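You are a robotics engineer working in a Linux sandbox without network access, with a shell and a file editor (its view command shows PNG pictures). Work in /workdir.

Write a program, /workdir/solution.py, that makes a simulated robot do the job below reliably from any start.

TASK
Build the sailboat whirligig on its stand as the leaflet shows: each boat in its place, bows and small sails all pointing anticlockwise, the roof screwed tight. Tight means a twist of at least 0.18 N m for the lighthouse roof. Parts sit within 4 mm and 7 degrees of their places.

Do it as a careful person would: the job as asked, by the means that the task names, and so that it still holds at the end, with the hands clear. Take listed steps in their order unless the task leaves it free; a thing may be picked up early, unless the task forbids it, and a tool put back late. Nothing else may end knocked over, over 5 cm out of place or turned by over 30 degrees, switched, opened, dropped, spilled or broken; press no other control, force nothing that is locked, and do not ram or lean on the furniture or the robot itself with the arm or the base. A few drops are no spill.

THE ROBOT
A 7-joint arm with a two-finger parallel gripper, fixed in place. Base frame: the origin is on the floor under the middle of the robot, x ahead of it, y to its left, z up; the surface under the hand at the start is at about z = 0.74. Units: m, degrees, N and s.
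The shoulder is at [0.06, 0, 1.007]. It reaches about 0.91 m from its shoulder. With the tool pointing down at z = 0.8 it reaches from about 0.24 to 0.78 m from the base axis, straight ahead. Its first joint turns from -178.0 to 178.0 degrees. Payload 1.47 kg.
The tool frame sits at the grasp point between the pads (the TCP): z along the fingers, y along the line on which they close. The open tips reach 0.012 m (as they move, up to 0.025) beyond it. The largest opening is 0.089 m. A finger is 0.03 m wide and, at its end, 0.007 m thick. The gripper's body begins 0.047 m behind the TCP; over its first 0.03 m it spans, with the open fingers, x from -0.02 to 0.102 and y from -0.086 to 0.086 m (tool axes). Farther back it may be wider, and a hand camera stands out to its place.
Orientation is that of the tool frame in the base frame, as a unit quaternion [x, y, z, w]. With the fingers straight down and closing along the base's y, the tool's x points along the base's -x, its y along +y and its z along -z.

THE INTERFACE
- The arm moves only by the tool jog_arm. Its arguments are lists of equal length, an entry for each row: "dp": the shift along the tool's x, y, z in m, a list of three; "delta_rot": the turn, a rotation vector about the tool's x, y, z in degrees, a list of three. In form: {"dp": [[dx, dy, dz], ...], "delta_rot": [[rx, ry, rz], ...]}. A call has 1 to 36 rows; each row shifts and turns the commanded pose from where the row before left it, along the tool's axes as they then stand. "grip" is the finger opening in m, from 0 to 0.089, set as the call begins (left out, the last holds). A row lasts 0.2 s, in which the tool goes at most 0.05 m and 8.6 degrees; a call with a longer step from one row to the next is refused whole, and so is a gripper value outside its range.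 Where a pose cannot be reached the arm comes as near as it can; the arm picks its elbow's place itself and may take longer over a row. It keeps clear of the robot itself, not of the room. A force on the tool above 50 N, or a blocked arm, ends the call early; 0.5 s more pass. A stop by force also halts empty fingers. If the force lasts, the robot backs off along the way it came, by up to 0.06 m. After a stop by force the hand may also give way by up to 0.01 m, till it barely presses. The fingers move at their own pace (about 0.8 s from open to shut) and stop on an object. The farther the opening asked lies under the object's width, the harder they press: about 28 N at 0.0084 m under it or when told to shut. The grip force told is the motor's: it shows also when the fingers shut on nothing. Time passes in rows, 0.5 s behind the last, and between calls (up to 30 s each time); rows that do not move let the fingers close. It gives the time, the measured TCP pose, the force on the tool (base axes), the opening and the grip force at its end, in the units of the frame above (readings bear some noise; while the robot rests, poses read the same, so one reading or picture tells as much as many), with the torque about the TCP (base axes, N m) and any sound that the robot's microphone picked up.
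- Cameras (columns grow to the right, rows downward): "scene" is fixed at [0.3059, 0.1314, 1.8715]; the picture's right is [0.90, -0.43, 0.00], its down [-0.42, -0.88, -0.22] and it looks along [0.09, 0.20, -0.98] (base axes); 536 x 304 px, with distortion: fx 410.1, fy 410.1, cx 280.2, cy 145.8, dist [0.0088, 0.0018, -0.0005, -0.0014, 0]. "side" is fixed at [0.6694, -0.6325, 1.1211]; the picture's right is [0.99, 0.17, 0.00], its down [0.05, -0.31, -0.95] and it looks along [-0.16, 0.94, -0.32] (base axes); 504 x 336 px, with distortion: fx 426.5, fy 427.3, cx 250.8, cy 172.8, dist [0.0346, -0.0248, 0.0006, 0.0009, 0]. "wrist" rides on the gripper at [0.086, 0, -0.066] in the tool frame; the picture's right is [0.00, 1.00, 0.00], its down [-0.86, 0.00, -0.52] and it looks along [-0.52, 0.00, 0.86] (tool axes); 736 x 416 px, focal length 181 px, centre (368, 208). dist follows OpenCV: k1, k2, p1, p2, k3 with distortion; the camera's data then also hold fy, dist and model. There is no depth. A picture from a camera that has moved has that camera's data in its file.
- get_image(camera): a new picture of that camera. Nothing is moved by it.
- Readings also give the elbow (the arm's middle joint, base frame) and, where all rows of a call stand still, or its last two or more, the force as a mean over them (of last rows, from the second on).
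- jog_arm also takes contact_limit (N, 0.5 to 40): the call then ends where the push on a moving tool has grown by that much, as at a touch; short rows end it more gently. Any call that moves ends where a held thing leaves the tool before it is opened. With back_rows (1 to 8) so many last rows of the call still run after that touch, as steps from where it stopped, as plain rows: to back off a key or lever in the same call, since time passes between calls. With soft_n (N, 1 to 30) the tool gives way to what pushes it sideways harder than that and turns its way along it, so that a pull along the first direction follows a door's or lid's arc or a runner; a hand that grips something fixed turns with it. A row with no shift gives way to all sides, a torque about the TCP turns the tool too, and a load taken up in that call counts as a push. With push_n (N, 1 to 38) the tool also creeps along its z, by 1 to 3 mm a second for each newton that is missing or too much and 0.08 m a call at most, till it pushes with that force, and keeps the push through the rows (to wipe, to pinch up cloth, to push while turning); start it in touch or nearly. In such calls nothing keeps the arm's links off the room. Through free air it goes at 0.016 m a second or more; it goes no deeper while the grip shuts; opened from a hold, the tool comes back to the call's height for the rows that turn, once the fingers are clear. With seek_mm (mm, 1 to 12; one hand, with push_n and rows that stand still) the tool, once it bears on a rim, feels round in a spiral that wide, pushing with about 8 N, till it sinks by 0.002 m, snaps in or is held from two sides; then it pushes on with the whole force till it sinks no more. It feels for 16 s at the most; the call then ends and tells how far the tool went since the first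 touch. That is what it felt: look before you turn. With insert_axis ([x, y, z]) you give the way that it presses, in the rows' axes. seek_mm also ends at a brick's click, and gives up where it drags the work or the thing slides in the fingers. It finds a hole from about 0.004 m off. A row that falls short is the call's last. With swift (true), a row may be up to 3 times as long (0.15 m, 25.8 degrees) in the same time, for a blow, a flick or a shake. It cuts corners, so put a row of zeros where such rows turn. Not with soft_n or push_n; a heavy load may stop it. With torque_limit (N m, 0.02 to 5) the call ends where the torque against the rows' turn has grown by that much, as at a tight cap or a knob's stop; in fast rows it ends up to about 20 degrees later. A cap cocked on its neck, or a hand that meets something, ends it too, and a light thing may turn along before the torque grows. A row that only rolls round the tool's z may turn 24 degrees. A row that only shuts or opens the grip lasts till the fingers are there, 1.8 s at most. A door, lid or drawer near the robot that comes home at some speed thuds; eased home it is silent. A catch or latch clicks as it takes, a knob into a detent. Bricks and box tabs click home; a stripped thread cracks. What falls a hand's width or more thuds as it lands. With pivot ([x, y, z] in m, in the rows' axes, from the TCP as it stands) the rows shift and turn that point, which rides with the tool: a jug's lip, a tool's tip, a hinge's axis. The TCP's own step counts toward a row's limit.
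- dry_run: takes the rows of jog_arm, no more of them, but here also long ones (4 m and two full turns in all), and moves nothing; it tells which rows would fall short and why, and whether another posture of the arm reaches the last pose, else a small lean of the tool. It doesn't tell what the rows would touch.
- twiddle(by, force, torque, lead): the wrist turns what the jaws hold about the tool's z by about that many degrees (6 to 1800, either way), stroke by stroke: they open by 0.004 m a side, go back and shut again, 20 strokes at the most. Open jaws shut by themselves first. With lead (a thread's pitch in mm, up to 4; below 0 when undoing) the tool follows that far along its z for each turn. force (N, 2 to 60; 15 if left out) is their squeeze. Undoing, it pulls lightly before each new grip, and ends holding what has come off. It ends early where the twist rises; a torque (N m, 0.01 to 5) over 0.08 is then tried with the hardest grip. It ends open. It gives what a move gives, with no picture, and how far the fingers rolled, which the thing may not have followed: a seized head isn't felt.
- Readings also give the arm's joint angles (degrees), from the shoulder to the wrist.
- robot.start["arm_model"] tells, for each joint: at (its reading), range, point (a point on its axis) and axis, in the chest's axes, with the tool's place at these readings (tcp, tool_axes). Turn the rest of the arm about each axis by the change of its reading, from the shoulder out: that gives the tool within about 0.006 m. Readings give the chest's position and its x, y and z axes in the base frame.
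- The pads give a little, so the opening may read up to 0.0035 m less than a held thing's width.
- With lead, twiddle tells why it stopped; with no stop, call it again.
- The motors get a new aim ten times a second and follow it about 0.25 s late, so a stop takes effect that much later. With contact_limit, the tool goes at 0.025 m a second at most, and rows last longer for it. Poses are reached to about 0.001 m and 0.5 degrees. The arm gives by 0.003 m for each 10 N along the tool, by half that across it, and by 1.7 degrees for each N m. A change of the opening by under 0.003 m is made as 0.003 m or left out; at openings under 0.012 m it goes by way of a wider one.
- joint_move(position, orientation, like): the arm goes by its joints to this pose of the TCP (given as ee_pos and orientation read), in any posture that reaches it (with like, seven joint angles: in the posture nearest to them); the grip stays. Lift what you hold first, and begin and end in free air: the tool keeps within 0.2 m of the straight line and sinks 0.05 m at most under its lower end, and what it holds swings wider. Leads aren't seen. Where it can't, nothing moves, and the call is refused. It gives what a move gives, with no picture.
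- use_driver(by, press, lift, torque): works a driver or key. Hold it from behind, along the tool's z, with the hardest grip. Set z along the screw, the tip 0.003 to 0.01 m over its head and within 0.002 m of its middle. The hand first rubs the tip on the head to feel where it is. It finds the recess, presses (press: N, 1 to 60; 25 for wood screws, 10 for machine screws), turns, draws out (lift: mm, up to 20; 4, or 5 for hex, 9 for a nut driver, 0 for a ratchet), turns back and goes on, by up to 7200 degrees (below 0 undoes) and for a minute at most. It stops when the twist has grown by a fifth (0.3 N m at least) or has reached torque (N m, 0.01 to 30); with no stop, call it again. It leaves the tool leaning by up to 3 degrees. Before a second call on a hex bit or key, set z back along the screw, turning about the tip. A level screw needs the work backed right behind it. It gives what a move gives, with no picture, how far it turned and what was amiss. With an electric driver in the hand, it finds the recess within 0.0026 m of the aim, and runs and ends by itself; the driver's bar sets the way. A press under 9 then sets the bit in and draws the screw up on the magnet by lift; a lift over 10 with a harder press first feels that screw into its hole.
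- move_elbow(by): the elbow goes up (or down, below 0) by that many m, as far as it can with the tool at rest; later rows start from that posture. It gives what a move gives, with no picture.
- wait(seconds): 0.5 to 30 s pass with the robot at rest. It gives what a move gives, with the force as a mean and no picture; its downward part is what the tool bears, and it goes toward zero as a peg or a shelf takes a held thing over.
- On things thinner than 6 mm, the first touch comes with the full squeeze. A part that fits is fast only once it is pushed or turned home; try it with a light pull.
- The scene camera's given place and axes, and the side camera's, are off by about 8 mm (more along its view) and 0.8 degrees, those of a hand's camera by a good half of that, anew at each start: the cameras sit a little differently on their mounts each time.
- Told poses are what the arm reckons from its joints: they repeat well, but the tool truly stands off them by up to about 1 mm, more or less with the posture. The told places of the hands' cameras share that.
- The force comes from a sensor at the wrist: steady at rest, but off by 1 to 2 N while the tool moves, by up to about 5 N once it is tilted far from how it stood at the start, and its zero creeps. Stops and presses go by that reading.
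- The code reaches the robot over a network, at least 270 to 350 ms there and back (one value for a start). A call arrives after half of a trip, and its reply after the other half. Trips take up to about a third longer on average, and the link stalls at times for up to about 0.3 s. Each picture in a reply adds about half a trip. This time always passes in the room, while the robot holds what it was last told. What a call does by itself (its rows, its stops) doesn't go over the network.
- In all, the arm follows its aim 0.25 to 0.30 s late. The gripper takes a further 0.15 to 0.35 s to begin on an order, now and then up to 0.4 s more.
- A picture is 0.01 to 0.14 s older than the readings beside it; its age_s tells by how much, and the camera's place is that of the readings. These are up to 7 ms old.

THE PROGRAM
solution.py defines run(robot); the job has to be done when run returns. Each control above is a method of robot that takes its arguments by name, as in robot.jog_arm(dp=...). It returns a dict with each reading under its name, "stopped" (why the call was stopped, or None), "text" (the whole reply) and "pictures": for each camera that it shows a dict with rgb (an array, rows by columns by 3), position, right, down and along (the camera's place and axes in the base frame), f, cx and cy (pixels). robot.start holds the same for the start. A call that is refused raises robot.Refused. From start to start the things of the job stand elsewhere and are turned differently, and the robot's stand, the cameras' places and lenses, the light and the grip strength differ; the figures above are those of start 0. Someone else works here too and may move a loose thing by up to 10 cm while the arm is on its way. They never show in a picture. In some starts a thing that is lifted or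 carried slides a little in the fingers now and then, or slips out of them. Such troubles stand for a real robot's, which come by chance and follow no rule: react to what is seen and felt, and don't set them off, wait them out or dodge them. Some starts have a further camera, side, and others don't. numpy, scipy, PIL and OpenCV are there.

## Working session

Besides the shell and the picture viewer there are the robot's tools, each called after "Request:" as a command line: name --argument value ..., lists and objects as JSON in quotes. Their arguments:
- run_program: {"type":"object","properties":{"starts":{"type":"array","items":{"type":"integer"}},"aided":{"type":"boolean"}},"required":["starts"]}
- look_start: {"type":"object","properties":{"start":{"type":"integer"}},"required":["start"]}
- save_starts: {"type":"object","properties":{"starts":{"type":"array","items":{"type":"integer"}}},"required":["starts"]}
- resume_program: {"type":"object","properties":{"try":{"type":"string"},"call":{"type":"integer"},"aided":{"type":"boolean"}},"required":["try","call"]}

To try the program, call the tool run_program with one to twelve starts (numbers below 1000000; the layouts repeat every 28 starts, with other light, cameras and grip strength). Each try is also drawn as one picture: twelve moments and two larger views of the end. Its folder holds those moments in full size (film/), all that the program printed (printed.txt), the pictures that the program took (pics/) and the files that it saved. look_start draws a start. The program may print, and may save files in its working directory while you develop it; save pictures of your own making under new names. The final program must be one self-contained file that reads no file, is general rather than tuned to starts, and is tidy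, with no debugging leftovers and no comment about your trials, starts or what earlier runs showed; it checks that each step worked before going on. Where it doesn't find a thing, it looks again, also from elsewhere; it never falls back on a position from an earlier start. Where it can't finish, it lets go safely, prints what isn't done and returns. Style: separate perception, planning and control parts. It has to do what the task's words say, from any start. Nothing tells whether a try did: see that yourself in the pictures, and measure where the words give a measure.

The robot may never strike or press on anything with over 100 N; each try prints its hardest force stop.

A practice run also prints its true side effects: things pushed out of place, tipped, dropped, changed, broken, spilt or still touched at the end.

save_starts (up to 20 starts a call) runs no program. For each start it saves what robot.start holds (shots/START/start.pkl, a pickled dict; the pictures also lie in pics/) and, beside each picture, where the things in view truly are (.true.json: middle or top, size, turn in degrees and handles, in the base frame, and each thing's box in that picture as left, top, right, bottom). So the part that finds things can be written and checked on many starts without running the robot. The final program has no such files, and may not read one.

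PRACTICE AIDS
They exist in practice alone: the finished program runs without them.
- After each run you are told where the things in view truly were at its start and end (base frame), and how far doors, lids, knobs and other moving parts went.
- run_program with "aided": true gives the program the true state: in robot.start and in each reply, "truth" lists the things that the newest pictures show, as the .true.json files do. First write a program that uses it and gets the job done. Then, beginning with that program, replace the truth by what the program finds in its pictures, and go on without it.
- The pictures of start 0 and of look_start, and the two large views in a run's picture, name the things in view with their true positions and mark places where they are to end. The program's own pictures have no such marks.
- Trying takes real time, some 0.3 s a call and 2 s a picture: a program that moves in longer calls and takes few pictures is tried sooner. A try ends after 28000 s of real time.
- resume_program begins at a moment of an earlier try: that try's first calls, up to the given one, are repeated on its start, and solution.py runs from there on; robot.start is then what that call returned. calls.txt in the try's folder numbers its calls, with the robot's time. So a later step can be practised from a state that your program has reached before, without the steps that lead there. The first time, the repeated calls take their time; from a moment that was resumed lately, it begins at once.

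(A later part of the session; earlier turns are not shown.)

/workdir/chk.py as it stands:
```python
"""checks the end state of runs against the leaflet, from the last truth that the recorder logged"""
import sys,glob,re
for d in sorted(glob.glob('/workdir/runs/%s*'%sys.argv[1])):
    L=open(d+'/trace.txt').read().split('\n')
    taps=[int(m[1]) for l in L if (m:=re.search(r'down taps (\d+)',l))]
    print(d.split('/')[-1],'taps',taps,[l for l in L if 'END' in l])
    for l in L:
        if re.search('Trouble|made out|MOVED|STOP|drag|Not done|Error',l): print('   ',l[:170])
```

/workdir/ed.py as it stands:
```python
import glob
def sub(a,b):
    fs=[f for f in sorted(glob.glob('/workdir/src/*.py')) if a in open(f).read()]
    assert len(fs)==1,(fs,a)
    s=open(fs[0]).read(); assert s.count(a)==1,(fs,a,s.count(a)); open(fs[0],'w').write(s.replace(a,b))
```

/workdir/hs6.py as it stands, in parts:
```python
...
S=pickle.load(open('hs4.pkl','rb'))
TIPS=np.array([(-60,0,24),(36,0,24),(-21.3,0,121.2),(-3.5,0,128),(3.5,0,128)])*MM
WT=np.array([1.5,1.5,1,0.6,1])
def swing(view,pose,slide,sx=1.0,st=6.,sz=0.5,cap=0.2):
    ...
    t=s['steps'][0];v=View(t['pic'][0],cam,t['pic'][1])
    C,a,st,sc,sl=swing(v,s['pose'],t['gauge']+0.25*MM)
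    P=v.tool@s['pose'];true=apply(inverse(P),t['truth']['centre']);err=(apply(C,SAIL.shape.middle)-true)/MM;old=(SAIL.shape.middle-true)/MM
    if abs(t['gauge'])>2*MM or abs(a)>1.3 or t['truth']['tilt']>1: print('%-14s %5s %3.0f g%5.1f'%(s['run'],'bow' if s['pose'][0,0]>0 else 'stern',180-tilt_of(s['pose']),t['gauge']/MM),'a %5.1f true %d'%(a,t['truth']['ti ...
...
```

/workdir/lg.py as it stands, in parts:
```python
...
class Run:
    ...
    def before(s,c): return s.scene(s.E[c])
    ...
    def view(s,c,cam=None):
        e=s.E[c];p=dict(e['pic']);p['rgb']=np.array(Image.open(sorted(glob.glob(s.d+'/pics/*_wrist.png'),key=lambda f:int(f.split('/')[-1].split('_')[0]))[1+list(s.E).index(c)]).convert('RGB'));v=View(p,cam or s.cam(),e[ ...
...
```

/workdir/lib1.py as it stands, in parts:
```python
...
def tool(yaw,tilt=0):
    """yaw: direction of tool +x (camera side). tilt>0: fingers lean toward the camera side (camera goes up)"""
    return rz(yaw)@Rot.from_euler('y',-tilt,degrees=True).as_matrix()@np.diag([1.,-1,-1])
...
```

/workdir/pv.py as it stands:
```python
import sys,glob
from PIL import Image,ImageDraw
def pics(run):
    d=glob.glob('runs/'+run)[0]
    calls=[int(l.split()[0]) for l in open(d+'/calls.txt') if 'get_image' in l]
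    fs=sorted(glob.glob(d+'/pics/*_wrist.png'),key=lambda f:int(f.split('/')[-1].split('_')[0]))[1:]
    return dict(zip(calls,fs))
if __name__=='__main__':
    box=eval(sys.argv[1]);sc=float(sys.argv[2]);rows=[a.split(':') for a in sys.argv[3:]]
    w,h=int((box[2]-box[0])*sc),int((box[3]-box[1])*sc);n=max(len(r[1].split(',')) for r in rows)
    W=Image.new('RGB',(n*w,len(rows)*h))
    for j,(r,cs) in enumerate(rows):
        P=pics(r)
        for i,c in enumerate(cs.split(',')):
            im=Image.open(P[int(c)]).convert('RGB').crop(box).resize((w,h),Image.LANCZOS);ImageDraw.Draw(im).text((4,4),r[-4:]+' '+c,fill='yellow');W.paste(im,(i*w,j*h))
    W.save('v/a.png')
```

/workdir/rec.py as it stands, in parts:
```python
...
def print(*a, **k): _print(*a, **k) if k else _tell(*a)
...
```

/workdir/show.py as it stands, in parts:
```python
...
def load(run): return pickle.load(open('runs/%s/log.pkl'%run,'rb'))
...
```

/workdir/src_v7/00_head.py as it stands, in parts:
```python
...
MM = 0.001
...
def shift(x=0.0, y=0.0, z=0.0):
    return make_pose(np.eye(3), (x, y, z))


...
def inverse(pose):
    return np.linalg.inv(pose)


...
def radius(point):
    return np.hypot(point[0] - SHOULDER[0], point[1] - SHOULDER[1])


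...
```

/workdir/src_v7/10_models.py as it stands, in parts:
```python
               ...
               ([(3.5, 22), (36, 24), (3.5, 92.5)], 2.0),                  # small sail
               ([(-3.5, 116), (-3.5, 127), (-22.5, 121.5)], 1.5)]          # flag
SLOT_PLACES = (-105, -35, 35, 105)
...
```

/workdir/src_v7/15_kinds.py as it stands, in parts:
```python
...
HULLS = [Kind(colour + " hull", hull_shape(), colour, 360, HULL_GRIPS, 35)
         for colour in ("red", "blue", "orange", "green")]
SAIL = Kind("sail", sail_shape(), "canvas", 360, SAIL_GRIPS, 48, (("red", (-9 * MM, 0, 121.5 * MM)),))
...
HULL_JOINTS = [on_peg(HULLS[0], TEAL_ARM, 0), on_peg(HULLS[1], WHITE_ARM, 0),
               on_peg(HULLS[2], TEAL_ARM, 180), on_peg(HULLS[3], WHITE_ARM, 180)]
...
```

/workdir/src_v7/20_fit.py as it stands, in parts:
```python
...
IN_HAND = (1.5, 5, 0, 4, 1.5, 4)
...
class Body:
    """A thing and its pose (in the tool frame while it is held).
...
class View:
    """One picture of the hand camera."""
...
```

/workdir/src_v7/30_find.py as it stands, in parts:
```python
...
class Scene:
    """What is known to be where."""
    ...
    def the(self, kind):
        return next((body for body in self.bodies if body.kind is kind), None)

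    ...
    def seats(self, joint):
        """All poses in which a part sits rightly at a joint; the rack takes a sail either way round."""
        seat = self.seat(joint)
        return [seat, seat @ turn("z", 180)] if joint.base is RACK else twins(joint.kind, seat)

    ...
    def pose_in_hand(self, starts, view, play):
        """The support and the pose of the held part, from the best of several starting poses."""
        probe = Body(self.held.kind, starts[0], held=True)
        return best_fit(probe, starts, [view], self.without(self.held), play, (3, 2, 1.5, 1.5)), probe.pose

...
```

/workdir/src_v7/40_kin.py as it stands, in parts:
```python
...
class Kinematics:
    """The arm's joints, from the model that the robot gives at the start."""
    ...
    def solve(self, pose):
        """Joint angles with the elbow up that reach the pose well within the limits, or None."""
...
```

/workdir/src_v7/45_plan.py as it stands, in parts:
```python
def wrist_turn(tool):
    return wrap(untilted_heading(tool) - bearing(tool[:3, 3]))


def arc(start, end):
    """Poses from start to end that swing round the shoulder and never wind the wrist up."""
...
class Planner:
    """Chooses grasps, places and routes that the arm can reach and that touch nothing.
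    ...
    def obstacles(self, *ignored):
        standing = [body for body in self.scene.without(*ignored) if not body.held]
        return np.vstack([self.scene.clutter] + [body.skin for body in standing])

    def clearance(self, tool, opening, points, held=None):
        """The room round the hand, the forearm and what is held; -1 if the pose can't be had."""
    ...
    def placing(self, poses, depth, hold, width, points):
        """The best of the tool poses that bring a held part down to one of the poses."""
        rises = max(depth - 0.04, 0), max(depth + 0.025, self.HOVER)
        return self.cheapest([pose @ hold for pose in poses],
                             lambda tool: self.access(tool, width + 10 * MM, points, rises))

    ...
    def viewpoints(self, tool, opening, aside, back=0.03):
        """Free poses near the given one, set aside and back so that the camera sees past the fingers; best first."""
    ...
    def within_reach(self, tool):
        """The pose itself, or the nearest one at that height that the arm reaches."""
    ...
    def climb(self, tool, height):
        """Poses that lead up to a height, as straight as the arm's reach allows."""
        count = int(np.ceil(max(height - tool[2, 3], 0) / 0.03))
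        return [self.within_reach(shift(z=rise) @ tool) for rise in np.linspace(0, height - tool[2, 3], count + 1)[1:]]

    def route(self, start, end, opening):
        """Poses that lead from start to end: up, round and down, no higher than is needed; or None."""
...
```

View /workdir/v/a.png

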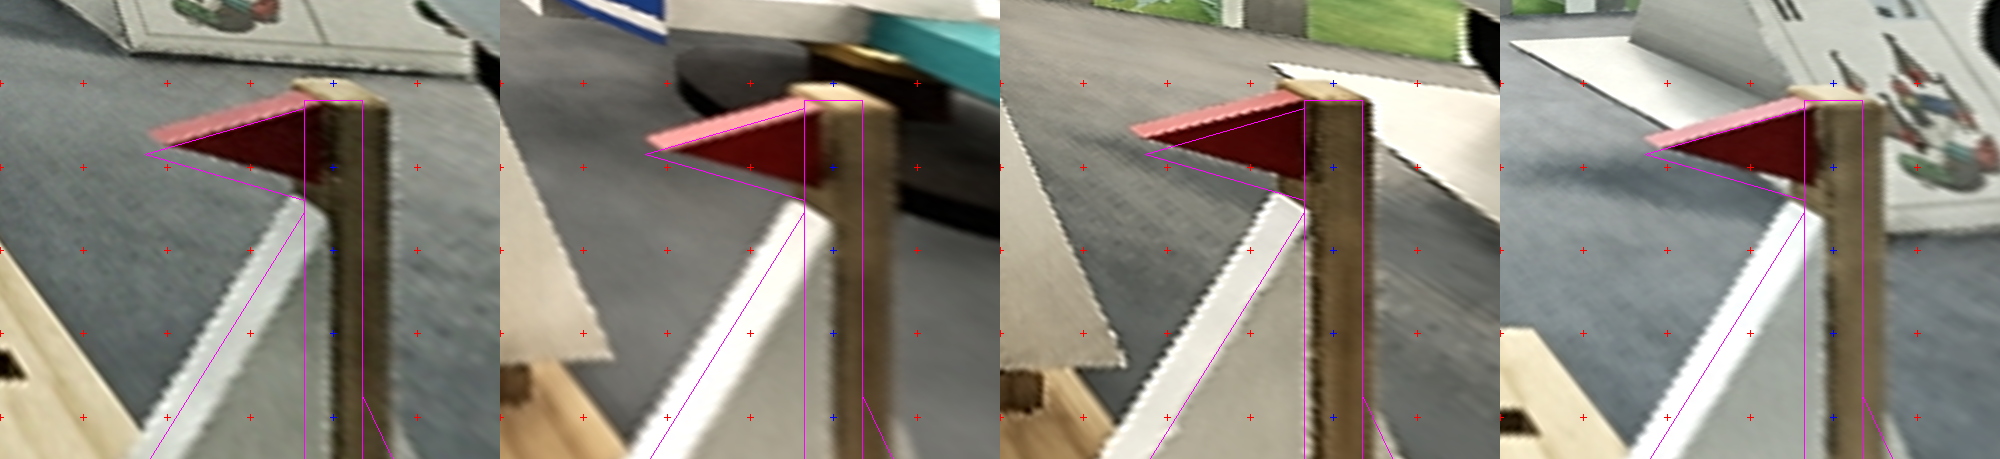

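```bash
cd /workdir && export OMP_NUM_THREADS=1 OPENBLAS_NUM_THREADS=1 && python3 - <<'E'
from ed import sub
sub("([(-3.5, 116), (-3.5, 127), (-22.5, 121.5)], 1.5)]          # flag","([(-3.5, 118), (-3.5, 128), (-22, 123)], 1.5)]              # flag")
s=open('hs6.py').read()
s=s.replace("(-21.3,0,121.2)","(-22,0,123)")
s=s.replace("""    C,a,st,sc,sl=swing(v,s['pose'],t['gauge']+0.25*MM)
""","""    v0=View(s['seize'][0],cam,s['seize'][1]);mode=sys.argv[1]
    if mode=='abs': base=s['pose']
    elif mode=='fit':
        sc=Scene();b=Body(SAIL,s['pose'],held=True);sc.bodies=[b];base=sc.pose_in_hand([s['pose']],v0,IN_HAND)[1]
    else: base=s['pose']@swing(v0,s['pose'],0,sz=1)[0]
    C,a,st,sc,sl=swing(v,base,t['gauge']+0.25*MM)
""")
open('hs6.py','w').write(s)
E
for m in abs fit own; do echo $m; python3 hs6.py $m | head -40 | cut -c1-130; done
```

```text
abs
033_start64    stern   0 g -0.1 a  -1.8 true 0 [-0.25  0.  ] err [ 0.5 -0.2] [0.   0.34 0.   0.53] taps 2
033_start64    stern   0 g  3.6 a   1.0 true 0 [1.5  0.25] err [ 1.9 -3.2] [0.42 0.29 0.   0.  ] taps 1
033_start67    stern   0 g  6.0 a  -3.2 true 2 [-1.25  0.  ] err [-0.3 -0.1] [0.01 0.25 0.18 0.29] taps 3
034_start72      bow  10 g  5.4 a  -1.8 true 3 [-0.5   0.25] err [ 0.  -0.2] [0.37 0.62 0.68 0.59] taps 3
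038_start73      bow   0 g 27.8 a  -0.5 true 1 [-0.5   0.25] err [ 1.4 -0. ] [0.54 0.42 0.22 0.05] taps 1
038_start74      bow  10 g 23.9 a   0.0 true 0 [ 0.   -0.25] err [ 0.4 -0.6] [0.32 0.3  0.44 0.06] taps 1
038_start75      bow   0 g -0.8 a  -3.2 true 0 [-1.75  0.  ] err [-0.9 -0.9] [0.51 0.08 0.15 0.37] taps 1
038_start75    stern   0 g  2.2 a  -2.5 true 2 [-0.25 -0.25] err [ 0.2 -0.2] [0.01 0.36 0.38 0.66] taps 3
038_start77      bow   0 g -0.7 a   1.5 true 0 [1.75 0.  ] err [0.  0.4] [0.64 0.18 0.14 0.07] taps 1
038_start77    stern   0 g  4.2 a  -3.2 true 3 [-0.75 -0.25] err [-0.4 -0.5] [0.44 0.25 0.04 0.93] taps 10
038_start82    stern   0 g  6.4 a  -5.0 true 3 [-1.25 -0.25] err [-0.5 -0.9] [0.02 0.28 0.15 0.44] taps 22
038_start83    stern  28 g  2.8 a   1.0 true 0 [0.5  0.25] err [ 0.5 -2.9] [0.44 0.07 0.27 0.12] taps 30
038_start83    stern   0 g  4.3 a  -3.0 true 2 [-0.75 -0.25] err [ 0.4 -0.6] [0.43 0.24 0.27 0.89] taps 27
040_start76    stern   0 g -0.4 a   2.2 true 0 [-0.5  0. ] err [-1.4  0.7] [0.14 0.   0.02 0.  ] taps 8
047_start1003    bow   0 g -0.3 a  -1.8 true 0 [-1.  0.] err [-0.3 -0.3] [0.64 0.33 0.21 0.24] taps 1
047_start1010  stern   0 g -0.2 a  -1.8 true 0 [-0.25  0.  ] err [-0.3 -0.3] [0.01 0.21 0.19 0.72] taps 2
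047_start84    stern  20 g  4.6 a  -2.5 true 2 [-0.75  0.  ] err [-0.7 -0.1] [0.44 0.21 0.26 0.43] taps 1
047_start88    stern   0 g  2.2 a  -1.2 true 2 [0.   0.25] err [-0.2  0.3] [0.1  0.12 0.22 0.62] taps 2
047_start89    stern   0 g  4.5 a  -3.5 true 3 [-1.25  0.  ] err [-0.7 -0.8] [0.38 0.32 0.37 0.96] taps 2
049_start1019  stern  20 g  8.4 a  -4.0 true 4 [-1.5  0. ] err [0.6 0.7] [0.69 0.22 0.09 0.55] taps 30
049_start1019    bow   0 g  3.9 a  -2.2 true 3 [0. 0.] err [-0.9  0. ] [0.64 0.   0.32 0.61] taps 5
128 [-0.3242  0.0697  0.1143  0.317   2.2812] [0.4722 0.5504 0.5549 0.5678 4.8331]
[(1, np.float64(0.5)), (2, np.float64(0.48)), (3, np.float64(0.45)), (4, np.float64(0.72)), (9, np.float64(0.24)), (11, np.float64
fit
033_start64    stern   0 g  3.6 a   1.8 true 0 [2.   0.75] err [ 2.1 -2.4] [0.42 0.22 0.14 0.23] taps 1
033_start65    stern   0 g -0.1 a  -1.8 true 0 [-1.   -0.25] err [-1.  -1.4] [0.01 0.   0.33 0.76] taps 1
033_start67    stern   0 g  6.0 a  -2.5 true 2 [-0.75 -0.25] err [-0.1 -0.3] [0.01 0.27 0.16 0.38] taps 3
034_start72      bow  10 g  5.4 a  -2.2 true 3 [ 0.   -0.25] err [ 0.8 -0.7] [0.36 0.55 0.69 0.5 ] taps 3
038_start73      bow   0 g 27.8 a  -0.8 true 1 [-0.5  0.5] err [1.6 0.2] [0.57 0.28 0.23 0.04] taps 1
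038_start74      bow  10 g 23.9 a   0.0 true 0 [ 0.25 -0.25] err [ 0.6 -0.6] [0.35 0.36 0.4  0.05] taps 1
038_start75      bow   0 g -0.8 a  -2.0 true 0 [-1.25  0.75] err [-0.8 -0.1] [0.48 0.16 0.09 0.44] taps 1
038_start75    stern   0 g  2.2 a  -1.8 true 2 [-0.5  -0.25] err [-0.3 -0.2] [0.   0.36 0.34 0.69] taps 3
038_start77      bow   0 g -0.7 a   1.5 true 0 [1.25 0.  ] err [-0.5  0.4] [0.63 0.18 0.18 0.07] taps 1
038_start77    stern   0 g  4.2 a  -2.8 true 3 [-0.75  0.  ] err [-0.6 -0.2] [0.43 0.32 0.05 0.79] taps 10
038_start82    stern   0 g  6.4 a  -4.5 true 3 [-1.75 -0.25] err [-1.4 -0.8] [0.02 0.19 0.25 0.44] taps 22
038_start83    stern  28 g  2.8 a   0.8 true 0 [0.5  0.25] err [ 0.7 -3. ] [0.44 0.12 0.25 0.11] taps 30
038_start83    stern   0 g  4.3 a  -2.0 true 2 [-0.5  -0.25] err [ 0.3 -0.5] [0.43 0.25 0.22 0.84] taps 27
040_start76    stern  10 g -0.3 a  11.0 true 0 [-1.5  0. ] err [-4.4  3. ] [0.08 0.09 0.   0.  ] taps 4
040_start76    stern   0 g -0.4 a   2.8 true 0 [-0.5  0. ] err [-1.6  0.8] [0.16 0.   0.02 0.  ] taps 8
042_start1010  stern   0 g -0.1 a  -1.5 true 0 [-0.25  0.  ] err [ 0.1 -0.1] [0.   0.25 0.09 0.45] taps 1
047_start1003    bow   0 g -0.3 a  -2.0 true 0 [-1.  0.] err [-0.2 -0.3] [0.63 0.37 0.17 0.16] taps 1
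047_start84    stern  20 g  4.6 a  -2.2 true 2 [-0.5  0. ] err [-0.6 -0.1] [0.44 0.22 0.25 0.5 ] taps 1
047_start84      bow   0 g -0.5 a  -3.0 true 0 [-1.5   0.25] err [-0.   0.3] [0.33 0.   0.13 0.86] taps 1
047_start88    stern   0 g  2.2 a  -2.0 true 2 [-0.25  0.  ] err [-0.2 -0. ] [0.11 0.22 0.26 0.57] taps 2
047_start89    stern   0 g  4.5 a  -3.0 true 3 [-1.  0.] err [-0.6 -0.7] [0.39 0.32 0.35 1.05] taps 2
049_start1019  stern  20 g  8.4 a  -4.0 true 4 [-1.5  0. ] err [0.5 0.7] [0.71 0.22 0.09 0.63] taps 30
049_start1019    bow   0 g  3.9 a  -2.8 true 3 [0. 0.] err [-0.7 -0. ] [0.64 0.   0.15 0.35] taps 5
126 [-0.1567  0.0663  0.1115  0.1295  2.2937] [0.4043 0.606  0.5586 0.5281 4.8649]
[(1, np.float64(0.45)), (2, np.float64(0.38)), (3, np.float64(0.34)), (4, np.float64(0.57)), (9, np.float64(0.41)), (11, np.float6
own
033_start64    stern   0 g  3.6 a   1.8 true 0 [2. 0.] err [ 2.1 -3.1] [0.42 0.31 0.   0.  ] taps 1
033_start67    stern   0 g  6.0 a  -3.0 true 2 [-1.  0.] err [-0.1 -0.1] [0.01 0.25 0.17 0.3 ] taps 3
034_start72      bow  10 g  5.4 a  -2.5 true 3 [-0.5  0. ] err [ 0.4 -0.5] [0.37 0.59 0.69 0.52] taps 3
038_start73      bow   0 g 27.8 a  -1.0 true 1 [-1.25  0.5 ] err [1.1 0.2] [0.55 0.36 0.22 0.05] taps 1
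038_start74      bow  10 g 23.9 a   0.2 true 0 [-0.25  0.  ] err [-0.1 -0.3] [0.33 0.34 0.48 0.05] taps 1
038_start75    stern   0 g  2.2 a  -2.5 true 2 [-0.25 -0.25] err [ 0.2 -0.2] [0.01 0.36 0.38 0.66] taps 3
038_start77    stern   0 g  4.2 a  -2.8 true 3 [-0.75  0.  ] err [-0.6 -0.2] [0.44 0.29 0.04 0.85] taps 10
038_start80    stern   0 g -0.1 a  -1.8 true 0 [-1.5 -0.5] err [-0.2 -0.3] [0.44 0.2  0.   0.39] taps 2
038_start82    stern   0 g  6.4 a  -4.0 true 3 [-0.75 -0.25] err [-0.5 -0.8] [0.02 0.29 0.15 0.43] taps 22
038_start83    stern  28 g  2.8 a   0.8 true 0 [0.75 0.25] err [ 0.9 -3. ] [0.47 0.07 0.28 0.16] taps 30
038_start83    stern   0 g  4.3 a  -2.5 true 2 [-0.5  0. ] err [ 0.5 -0.3] [0.42 0.26 0.28 0.88] taps 27
040_start76    stern  10 g -0.3 a  13.2 true 0 [-2.  0.] err [-6.3  3.4] [0.05 0.11 0.   0.  ] taps 4
040_start76    stern   0 g -0.4 a   2.2 true 0 [-0.75 -0.25] err [-1.7  0.4] [0.14 0.   0.04 0.  ] taps 8
047_start1003  stern   0 g -0.5 a  -2.0 true 0 [-1.5   0.25] err [-0.2 -0.4] [0.65 0.29 0.   0.28] taps 1
047_start1010  stern   0 g -0.2 a  -1.8 true 0 [-0.25 -0.5 ] err [-0.3 -0.8] [0.01 0.24 0.19 0.68] taps 2
047_start84    stern  20 g  4.6 a  -2.2 true 2 [-0.5  0. ] err [-0.5 -0.1] [0.44 0.21 0.26 0.43] taps 1
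047_start88    stern   0 g  2.2 a  -2.0 true 2 [-0.25  0.  ] err [-0.2 -0. ] [0.11 0.2  0.35 0.33] taps 2
047_start89    stern   0 g  4.5 a  -2.8 true 3 [-0.75 -0.25] err [-0.5 -1. ] [0.38 0.31 0.36 1.  ] taps 2
049_start1019  stern  20 g  8.4 a  -3.5 true 4 [-1.5  0. ] err [0.3 0.8] [0.74 0.25 0.08 0.61] taps 30
049_start1019    bow   0 g  3.9 a  -2.5 true 3 [-0.5   0.25] err [-1.3  0.2] [0.67 0.   0.36 0.58] taps 5
129 [-0.124   0.0335  0.0909  0.0808  2.2481] [0.427  0.5944 0.5604 0.5226 4.8144]
[(1, np.float64(0.38)), (2, np.float64(0.33)), (3, np.float64(0.42)), (4, np.float64(0.66)), (9, np.float64(0.64)), (11, np.float6
```

```bash
cd /workdir && python3 chk.py 047 | grep taps | cut -c1-150; python3 chk.py 049 | grep taps | cut -c1-150; python3 pv.py "(248,60,488,330)" 1.6 048_start1013:44,47,149,151,229 048_start1013:338,340,394 048_start1016:89,92,156 2>&1 | tail -1;  grep get_image runs/048_start1013/calls.txt | awk '{printf $1" "}' | cut -c1-400; awk '$1>=255 && $1<=300' runs/049_start1018/trace.txt | cut -c1-200
```

```text
047_start1003 taps [6, 4, 1, 11, 6, 8, 5, 4, 1, 15, 4, 2, 1, 11, 1, 1] [' 506 1288.2 END cpu 134 real 1291']
047_start1010 taps [1, 1, 8, 3, 1, 1, 1, 1, 1, 1, 1, 1, 1, 3, 1, 2] [' 433 1279.1 END cpu 189 real 1328']
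047_start84 taps [6, 1, 1, 1, 1, 1, 18, 2, 1, 1, 1, 2, 1, 1, 1, 1] [' 583 1614.6 END cpu 212 real 1473']
047_start85 taps [1, 1, 1, 5, 2, 6, 9, 2, 2, 4, 1, 2, 1, 1, 1, 1] [' 448 1288.5 END cpu 206 real 1383']
047_start86 taps [1, 1, 1, 4, 2, 1, 2, 1, 1, 1, 1, 1, 1, 1, 2, 1] [' 510 1473.2 END cpu 241 real 1450']
047_start87 taps [4, 5, 2, 1, 17, 1, 1, 1, 1, 1, 1, 1, 2, 1, 1, 1] [' 445 1189.3 END cpu 133 real 1168']
047_start88 taps [1, 10, 2, 1, 2, 6, 4, 1, 1, 4, 7, 1, 2, 1, 1, 2, 1, 1] [' 660 1969.5 END cpu 326 real 1753']
047_start89 taps [3, 1, 2, 2, 1, 1, 1, 2, 1, 4, 2, 1, 2, 1, 2, 1] [' 602 1877.7 END cpu 326 real 1690']
047_start90 taps [1, 1, 1, 1, 1, 2, 1, 1, 1, 1, 2, 1, 5, 1, 1, 1] [' 409 1156.1 END cpu 119 real 1106']
047_start91 taps [1, 1, 5, 3, 2, 1, 1, 4, 1, 1, 1, 1, 9, 1, 1, 2] [' 435 1275.8 END cpu 191 real 1328']
049_start1013 taps [1, 4, 1, 1, 1, 2, 1, 1, 6, 1, 3, 1, 2, 1, 2, 1] [' 420 1215.6 END cpu 167 real 887']
049_start1016 taps [1, 14, 1, 1, 2, 1, 1, 1, 1, 1, 1, 1, 1, 1, 1, 1] [' 422 1128.5 END cpu 96 real 776']
049_start1018 taps [1, 1, 19, 1, 1, 1, 1, 2, 1, 1, 1, 2, 1, 2, 2, 2] [' 463 1257.0 END cpu 154 real 890']
049_start1019 taps [1, 1, 3, 1, 2, 1, 1, 1, 1, 1, 1, 1, 1, 30, 30, 5, 1, 1] [' 633 1686.3 END cpu 239 real 1248']
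049_start1020 taps [1, 1, 30, 1, 1, 1, 1, 1, 1, 1, 1, 1, 3, 7, 1, 1] [' 446 1247.8 END cpu 172 real 922']
KeyError: 149
5 7 9 11 13 15 17 19 21 24 27 30 32 34 36 39 42 44 47 99 102 105 107 117 120 124 127 129 140 143 146 148 151 229 231 233 235 237 240 242 244 246 248 250 253 256 258 261 275 278 281 283 286 293 296 299 301 304 311 314 317 319 322 329 332 335 337 340 394 397 400 402 405 411 414 417 419 422 428 449 452 455 457 460 474 478 481 483 486 494 497 500 502 505 511 514 517 519 522 530 533 536 538 541 552 555
 256  722.2  down taps 1 [0.4] F [0.0, 0.0, 0.8]
 256  722.2  let go [ 0.5 -0.5  0.4] [ 0.1 -0.1 -0.3] F [0.0, 0.0, 0.8]
 260  727.5  sight stand True [0. 0. 0.] [0. 0. 0.] 0.53 0.64
 260  727.5  mounted red hull -0.7 yaw 34.5
 263  736.6  sight blue hull True [-0.1 -1.5  0. ] [0.  0.  0.4] 0.80 0.90
 266  742.3  sight blue hull True [0.  0.4 0. ] [ 0.   0.  -0.1] 0.86 0.88
 268  745.0  seize blue hull True off [-0.7 -0.9  0.9] [ 0.4 -0.1  0.1] bias [ 0.4  0.1 -0.7] [ 0.3  0.  -0. ] w 0.0359 tilt 20 [-19   8 -11 142  -2  50  -6]
 269  747.5 Trouble: there is no clear way for the hand.
 270  759.8   . wait None [-19  -1 -11 140  -4  61  -5] 0.0359 [0.3291, -0.1687, 0.8366]
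 274  768.1   . joint_move None [-29 -10  -1 101   0  89   0] 0.0359 [0.4233, -0.2095, 1.1301]
 277  779.5  let go [ 0.8 -0.1 -0.1] [ 0.3  0.1 -0. ] F [0.2, 0.7, 1.1]
 279  782.7 set down
 280  784.5   . wait None [-24  11  -1 130 -15  55 -30] 0.046 [0.3968, -0.203, 0.8106]
 284  794.7   . joint_move None [-26 -10  -4 101  -1  89   1] 0.046 [0.4231, -0.2096, 1.1302]
 297  822.0   . move_elbow None [ 67  23  23  80 -11  54   6] 0.0884 [0.1193, 0.6768, 1.0796]
```

```bash
cd /workdir && export OMP_NUM_THREADS=1 OPENBLAS_NUM_THREADS=1 && python3 pv.py "(248,60,488,330)" 1.6 048_start1013:44,47,148,151 048_start1013:337,340,283,286 048_start1016:89,92,44,47; grep -n "down taps 30\|down taps 19" -B6 runs/049_start1020/trace.txt runs/049_start1018/trace.txt | cut -c22-330; sed -n 1,80p fk3.py | grep -n "def \|class " 
```

```text
ace.txt-29-  78  234.0  sight white arm True [0.5 0.7 0. ] [0. 0. 0.] 0.98 0.91
ace.txt-30-  80  236.8  seize white arm True off [ 1.3 -0.8  0.8] [-0.1  0.4  0.3] bias [0.  0.4 0. ] [-1.2  0.1  0. ] w 0.0281 tilt 10 [ 64  69   8  45 -12  58  28]
ace.txt-31-  83  245.2    true held white cross arm [ 0.4 -0.  -0.2] 0
ace.txt-32-  83  245.2  sight stand True [-0.1 -0.1  0. ] [ 0.  0. -0.] 0.84 0.50
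ace.txt-33-  83  245.2  closely stand [-0.2  0.2  0. ] [0. 0. 0.] 0.86
ace.txt-34-  83  245.2  held True [0.1 0.2 0. ] [0. 0. 0.] free [ 0.  0. -0.] [-0.1 -0.2  0. ] 0.97 [ 22   4  11 113   9  59 -62]
ace.txt:35: 143  340.0  down taps 30 [49.5 49.8 49.3 48.4 49.6 49.7 49.6 49.1 49.7 49.2 49.5 49.6 49.9 49.6 49.6 49.6 49.6 49.5 49.5 49.5 49.7 49.6 49.5 49.5 49.5 49.6 49.7 49.7 49.6 49.4] F [3.1, 1.2, -0.6]

ace.txt-32-  86  239.7  sight white arm True [0.3 0.1 0. ] [0. 0. 0.] 0.98 0.90
ace.txt-33-  88  242.4  seize white arm True off [-0.7  0.5 -0.1] [-0.4 -0.1  0.4] bias [ 0.5 -0.  -0.1] [0.2 1.3 0. ] w 0.0281 tilt 0 [ 26  19  10 130  -6  31  43]
ace.txt-34-  91  248.9    true held white cross arm [-0.2 -0.6 -0.4] 1
ace.txt-35-  91  248.9  sight stand True [-0.7  0.2  0. ] [0. 0. 0.] 0.73 0.64
ace.txt-36-  91  248.9  closely stand [-0.4  0.5  0. ] [0. 0. 0.] 0.87
ace.txt-37-  91  248.9  held True [-0.1  0.1  0. ] [0. 0. 0.] free [-0.8  0.   0.6] [ 0.1 -0.1  0. ] 0.79 [ 11  -8   2 123   0  65  67]
ace.txt:38: 129  316.0  down taps 19 [46.7 46.8 46.9 46.6 46.5 46.7 46.7 46.8 46.5 46.6 46.2 46.9 46.5 46.7 46.7 46.5 46.6 46.5 -1.4] F [0.0, -0.1, -0.6]
7:class Arm3(FakeArm):
8:    def look(s):
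11:    def move(s,poses,step=0):
15:class Scene3(Scene):
16:    def vis(s,b,V,what):
20:    def sight(s,b,V): return s.vis(b,V,'sight') if not s.riders(b) and b.kind is not STAND else True
21:    def sight_seat(s,j,V): return s.seat(j) if s.vis(s.the(j.base),V,'seat') else None
22:    def sight_held(s,v): return s.shows_held(v)
23:    def shows_held(s,v): return s.vis(s.held,[v],'held')
24:    def slide_held(s,d): pass
25:    def sight_mounted(s,b,V): return (-0.005 if b.kind is ROOF else 0) if s.vis(b,V,'mounted') else None
26:    def pose_in_hand(s,st,v,p): return 1,st[0]
27:    def review(s,V):
30:def builder(k,seed):
42:    def relocate(body): b.notes.append('reloc '+body.kind.name);return rel(body)
44:    def examine(body): return body
47:def go(a):
```

View /workdir/v/a.png

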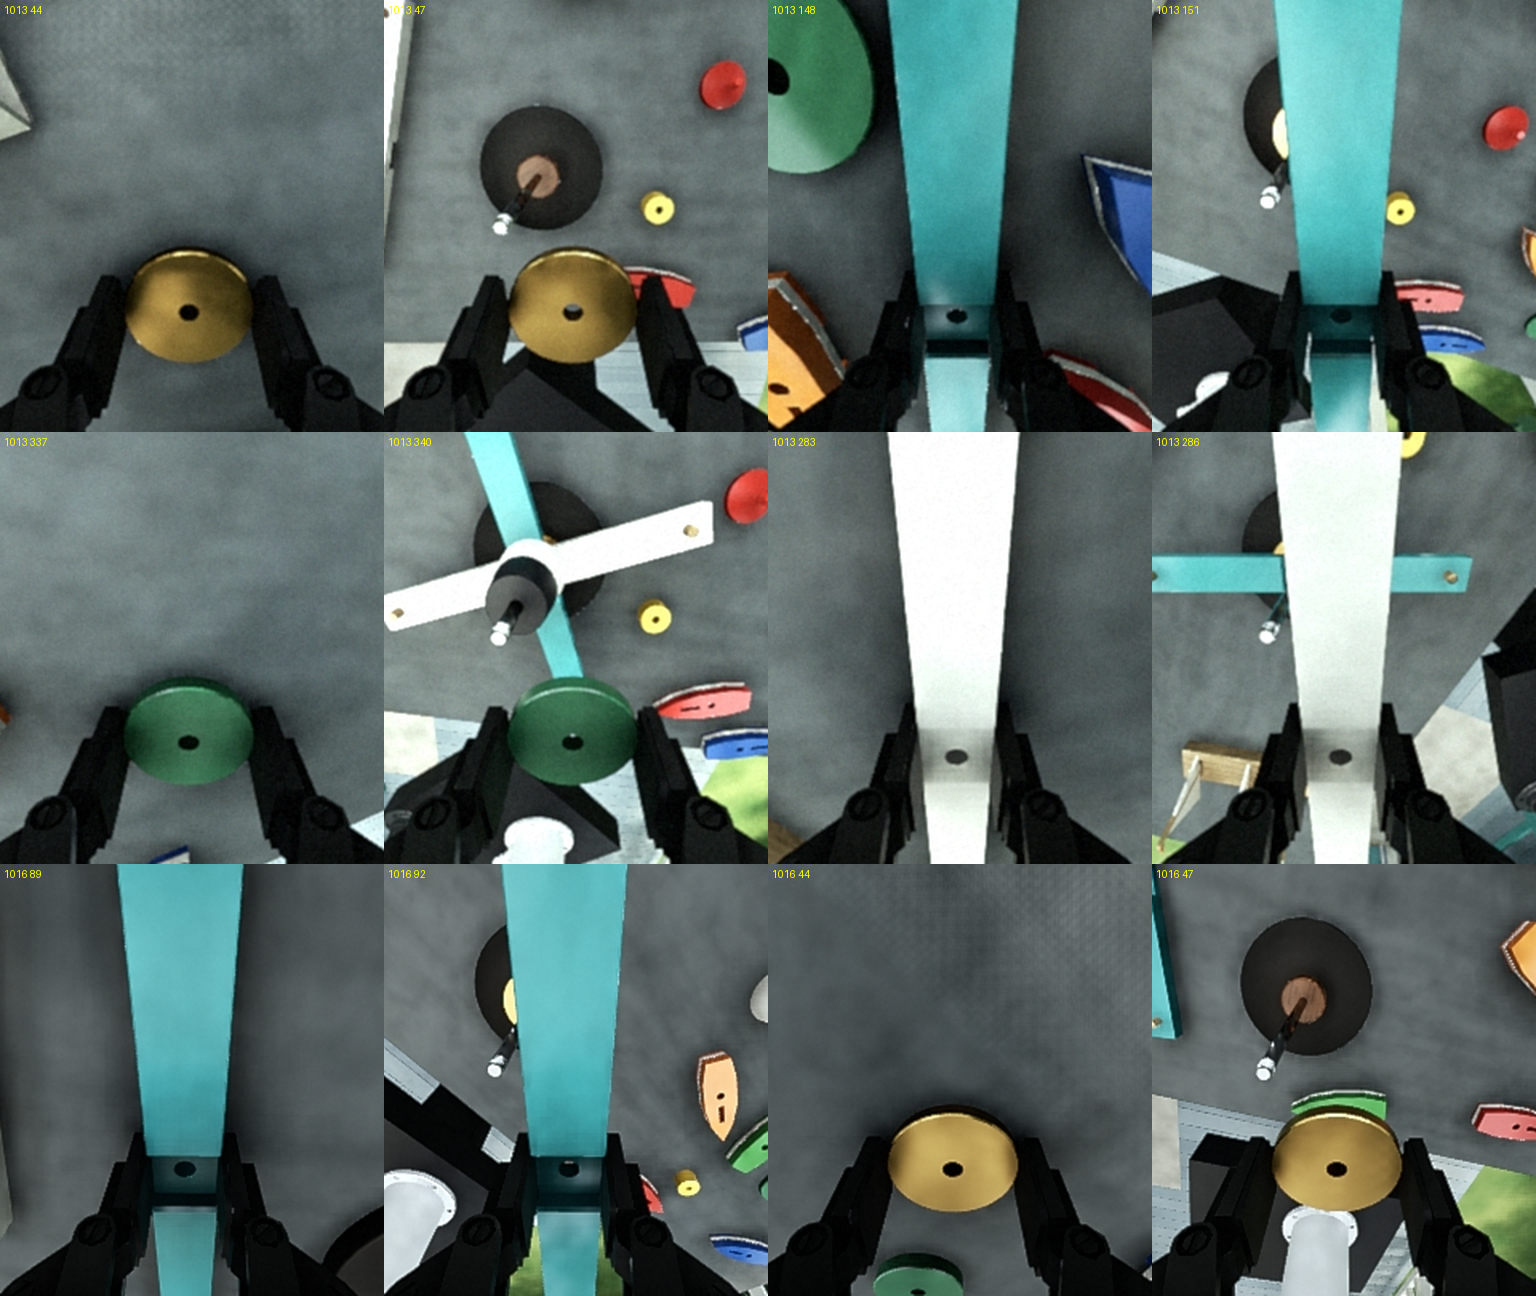

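```bash
cd /workdir && export OMP_NUM_THREADS=1 OPENBLAS_NUM_THREADS=1 && sed -n 1,46p fk3.py; cat src/40_kin.py
```

```text
# planning rehearsal on logged scenes, with a mover and with visibility
from lg import *
import time,traceback
from multiprocessing import Pool
from fk import FakeArm
SC=pickle.load(open('scenes.pkl','rb'));BLANK=np.zeros((416,736,3),np.uint8)
class Arm3(FakeArm):
    def look(s):
        t=s.tool@CAMERA_MOUNT
        return View(dict(right=t[:3,0],down=t[:3,1],along=t[:3,2],position=t[:3,3],f=181,cx=368,cy=208,rgb=BLANK),s.camera,s.opening)
    def move(s,poses,step=0):
        for p in poses:
            if s.b.kinematics.solve(p) is None: s.b.notes.append('unreach r%.2f z%.2f'%(radius(p[:3,3]),p[2,3]));break
        if poses: s.tool=poses[-1]
class Scene3(Scene):
    def vis(s,b,V,what):
        w=sum(v.edges_of(b,s.without(b))[3].sum() for v in V)
        if w<22: s.notes.append('%s %s %.0f'%(what,b.kind.name,w))
        return w>12
    def sight(s,b,V): return s.vis(b,V,'sight') if not s.riders(b) and b.kind is not STAND else True
    def sight_seat(s,j,V): return s.seat(j) if s.vis(s.the(j.base),V,'seat') else None
    def sight_held(s,v): return s.shows_held(v)
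    def shows_held(s,v): return s.vis(s.held,[v],'held')
    def slide_held(s,d): pass
    def sight_mounted(s,b,V): return (-0.005 if b.kind is ROOF else 0) if s.vis(b,V,'mounted') else None
    def pose_in_hand(s,st,v,p): return 1,st[0]
    def review(s,V):
        for b in s.bodies:
            if b.joint in HULL_JOINTS+SAIL_JOINTS: s.vis(b,nearest_views(V,b,4),'review')
def builder(k,seed):
    b=Builder.__new__(Builder);b.notes=[];e=SC[k];S=b.scene=Scene3();S.notes=b.notes;b.width=0;b.roof_tight=False
    S.table,S.ground,S.clutter=e['table'],e['ground'],e['clutter'];S.bodies=[Body(ALL[n],p.copy(),h,LJ[m]) for n,p,h,m in e['bodies']]
    b.kinematics=Kinematics(pickle.load(open('shots/%d/start.pkl'%k,'rb')));b.planner=Planner(b.kinematics,S);b.arm=Arm3(b)
    rng=np.random.default_rng(seed*100+k);loose=[x for x in S.bodies if x.kind.grips and not x.joint]
    for body in ([S.the(STAND)] if seed%2 else [])+[loose[i] for i in rng.choice(len(loose),3*(seed>0),replace=False)]:
        pts=b.planner.obstacles(body)
        for _ in range(50):
            p=shift(*turn('z',rng.uniform(0,360))[:3,0]*rng.uniform(0.06,0.1))@body.pose
            if body.shape.distance(p,pts)>0.015 and min(inland(S.table,q) for q in apply(p,body.shape.boxes.reshape(-1,3)))>0.01 and radius(p[:3,3])<0.78 and (body.kind is not STAND or S.the(LEAFLET).shape.distance(S.the(LEAFLET).pose,p[None,:3,3]+0.06*UP,1)>0.15):
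                body.pose=p;break
    rel=b.relocate
    def relocate(body): b.notes.append('reloc '+body.kind.name);return rel(body)
    b.relocate=relocate
    def examine(body): return body
    b.examine=examine
    return b


# ======================================================================================
# Planning
# ======================================================================================

class Kinematics:
    """The arm's joints, from the model that the robot gives at the start."""

    LOW = np.array([-170, -40, -60, 40, -110, -90, -172])
    HIGH = np.array([170, 110, 60, 166, 110, 170, 172])
    EASE = np.array([1, 1, 0.15, 1, 1, 1, 1])

    def __init__(self, start):
        model = start["arm_model"]
        chest = make_pose(np.array(start["chest axes"]).T, start["chest position"])
        self.zero = np.array(model["at"])
        self.points = apply(chest, model["point"])
        self.axes = unit(np.array(model["axis"]) @ chest[:3, :3].T)
        tool_axes = Rotation.from_matrix(np.array(model["tool_axes"]).T).as_matrix()
        self.tool = chest @ make_pose(tool_axes, model["tcp"])

    def forward(self, angles):
        """The tool's pose, and a point and the direction of each joint's axis."""
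        turns = Rotation.from_rotvec(self.axes * np.radians(angles - self.zero)[:, None]).as_matrix()
        moved, points, axes = np.eye(4), [], []
        for point, axis, rotation in zip(self.points, self.axes, turns):
            points.append(apply(moved, point))
            axes.append(moved[:3, :3] @ axis)
            moved = moved @ make_pose(rotation, point - rotation @ point)
        return moved @ self.tool, np.array(points), np.array(axes)

    def forearm(self, angles):
        """Points along the core of the forearm and the wrist, which bulges along its hinge."""
        _, points, axes = self.forward(angles)
        corners = points[4] + np.array([(-0.34, 0), (-0.16, 0), (-0.06, -0.04), (0, -0.04), (0, 0.035)]) @ axes[4:6]
        return np.linspace(corners, [*corners[1:], points[6]], 6).reshape(-1, 3)

    def solve(self, pose):
        """Joint angles with the elbow up that reach the pose well within the limits, or None."""
        direction = bearing(pose[:3, 3])
        angles = np.array([direction, 20, 0, 100, 0, 50, wrap(direction - untilted_heading(pose))])
        last = np.inf
        for count in range(40):
            tool, points, axes = self.forward(angles)
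            miss = np.r_[pose[:3, 3] - tool[:3, 3],
                         0.25 * Rotation.from_matrix(pose[:3, :3] @ tool[:3, :3].T).as_rotvec()]
            size = np.linalg.norm(miss)
            if size < 0.5 * MM:
                return angles
            if count > 6 and size > 0.93 * last:
                break
            last = size
            rates = np.vstack([np.cross(axes, tool[:3, 3] - points).T, 0.25 * axes.T]) * self.EASE
            step = self.EASE * np.degrees(rates.T @ np.linalg.solve(rates @ rates.T + 1e-4 * np.eye(6), miss))
            angles = np.clip(angles + step * min(1, 25 / np.abs(step).max()), self.LOW, self.HIGH)
        return None


def lean_of(tool):
    """The rotation vector (radians, base axes) that takes a plumb tool to this one's slant."""
    axis = np.cross(-UP, tool[:3, 2])
    return unit(axis) * np.arctan2(np.linalg.norm(axis), -tool[2, 2])


def untilted_heading(tool):
    return heading(twist(np.r_[-lean_of(tool), 0, 0, 0]) @ tool)
```

```bash
cd /workdir && export OMP_NUM_THREADS=1 OPENBLAS_NUM_THREADS=1 && cat > q4.py <<'E'
from lg import *
R=Run('049_start1018');S=R.before(268);v=R.view(268);K=Kinematics(pickle.load(open('shots/10/start.pkl','rb')));P=Planner(K,S)
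b=S.the(HULLS[1]);b.pose=inverse(v.tool)@b.pose;b.held=True
print(v.tool[:3,3],radius(v.tool[:3,3]),K.solve(v.tool))
pts=P.obstacles()
for t in [v.tool]+P.climb(v.tool,1.0): print(t[:3,3],P.clearance(t,0.036,pts,b),K.solve(t))
j=HULL_JOINTS[1];tool=P.placing(S.seats(j),j.depth,inverse(b.pose),0.036,pts)[1]
for g in islice(P.viewpoints(shift(z=j.depth)@tool,0.036,0.035),4):
    s=P.climb(v.tool,v.tool[2,3]+0.06)[-1];r=P.route(s,g,0.036);print(g[:3,3],P.clearance(g,0.036,pts,b),wrist_turn(s),wrist_turn(g),r and len(r))
    for h in (0.95,1.1):
        up,down=[s]+P.climb(s,h),P.climb(g,h)[::-1]+[g];over=[P.within_reach(t) for t in arc(up[-1],down[0])[:-1]]
        print(h,[round(P.clearance(t,0.036,pts,b),3) for t in up+over+down])
E
python3 q4.py 2>&1 | cut -c1-330 | head -40
```

```text
[ 0.3292 -0.1686  0.7766] 0.3176719019721444 [-30.4079   7.3462  -0.0138 142.3148  -3.7529  50.1324  -4.4607]
[ 0.3292 -0.1686  0.7766] 0.04 [-30.4079   7.3462  -0.0138 142.3148  -3.7529  50.1324  -4.4607]
[ 0.3292 -0.1686  0.8045] 0.04 [-30.3331   3.0364  -0.01   141.6479  -3.4884  55.1016  -4.7847]
[ 0.3292 -0.1686  0.8325] 0.04 [-30.2658  -0.8332  -0.0071 140.4221  -3.2682  60.1914  -5.0935]
[ 0.3292 -0.1686  0.8604] 0.04 [-30.2058  -4.2223  -0.0051 138.7465  -3.0975  65.251   -5.3667]
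[ 0.3292 -0.1686  0.8883] 0.04 [-30.1513  -7.1159  -0.0038 136.6344  -2.9673  70.2521  -5.6114]
[ 0.3292 -0.1686  0.9162] 0.04 [-30.1008  -9.5099  -0.0033 134.1009  -2.8704  75.1752  -5.8335]
[ 0.3292 -0.1686  0.9442] 0.04 [-30.0529 -11.4096  -0.0038 131.1614  -2.801   80.0102  -6.0385]
[ 0.3292 -0.1686  0.9721] 0.04 [-30.0079 -12.8274  -0.004  127.8292  -2.7548  84.7561  -6.2312]
[ 0.3292 -0.1686  1.    ] 0.04 [-29.9689 -13.7796  -0.0002 124.1139  -2.728   89.4195  -6.416 ]
[0.4583 0.2331 0.8881] 0.030460515252951348 9.005233742870132 -175.67549625083706 27
0.95 [np.float64(0.04), np.float64(0.04), np.float64(0.04), np.float64(0.04), np.float64(0.04), np.float64(0.04), np.float64(0.04), np.float64(0.04), np.float64(0.04), np.float64(0.04), np.float64(0.04), np.float64(0.04), np.float64(0.04), np.float64(0.04), np.float64(0.04), np.float64(0.024), np.float64(0.01), np.float64(0.006)
1.1 [np.float64(0.04), np.float64(0.04), np.float64(0.04), np.float64(0.04), np.float64(0.04), np.float64(0.04), np.float64(0.04), np.float64(0.04), np.float64(0.04), np.float64(0.04), np.float64(0.04), np.float64(0.04), np.float64(0.04), np.float64(0.04), np.float64(0.04), np.float64(0.04), np.float64(0.04), np.float64(0.04), n
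[0.435  0.2171 0.8778] 0.020231227897899107 9.005233742870132 -175.3988986983088 27
0.95 [np.float64(0.04), np.float64(0.04), np.float64(0.04), np.float64(0.04), np.float64(0.04), np.float64(0.04), np.float64(0.04), np.float64(0.04), np.float64(0.04), np.float64(0.04), np.float64(0.04), np.float64(0.04), np.float64(0.04), np.float64(0.04), np.float64(0.04), np.float64(0.04), np.float64(0.027), np.float64(0.02),
1.1 [np.float64(0.04), np.float64(0.04), np.float64(0.04), np.float64(0.04), np.float64(0.04), np.float64(0.04), np.float64(0.04), np.float64(0.04), np.float64(0.04), np.float64(0.04), np.float64(0.04), np.float64(0.04), np.float64(0.04), np.float64(0.04), np.float64(0.04), np.float64(0.04), np.float64(0.04), np.float64(0.04), n
[0.4583 0.2331 0.9181] 0.04 9.005233742870132 -175.67549625083706 24
0.95 [np.float64(0.04), np.float64(0.04), np.float64(0.04), np.float64(0.04), np.float64(0.04), np.float64(0.04), np.float64(0.04), np.float64(0.04), np.float64(0.04), np.float64(0.04), np.float64(0.04), np.float64(0.04), np.float64(0.04), np.float64(0.04), np.float64(0.04), np.float64(0.024), np.float64(0.01), np.float64(0.006)
1.1 [np.float64(0.04), np.float64(0.04), np.float64(0.04), np.float64(0.04), np.float64(0.04), np.float64(0.04), np.float64(0.04), np.float64(0.04), np.float64(0.04), np.float64(0.04), np.float64(0.04), np.float64(0.04), np.float64(0.04), np.float64(0.04), np.float64(0.04), np.float64(0.04), np.float64(0.04), np.float64(0.04), n
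[0.4981 0.1755 0.9176] 0.008848056037704138 9.005233742870132 -167.17192693140407 33
0.95 [np.float64(0.04), np.float64(0.04), np.float64(0.04), np.float64(0.04), np.float64(0.04), np.float64(0.04), np.float64(0.04), np.float64(0.04), np.float64(0.04), np.float64(0.04), np.float64(0.04), np.float64(0.04), np.float64(0.04), np.float64(0.04), np.float64(0.04), np.float64(0.04), np.float64(0.021), np.float64(0.003)
1.1 [np.float64(0.04), np.float64(0.04), np.float64(0.04), np.float64(0.04), np.float64(0.04), np.float64(0.04), np.float64(0.04), np.float64(0.04), np.float64(0.04), np.float64(0.04), np.float64(0.04), np.float64(0.04), np.float64(0.04), np.float64(0.04), np.float64(0.04), np.float64(0.04), np.float64(0.04), np.float64(0.04), n
```

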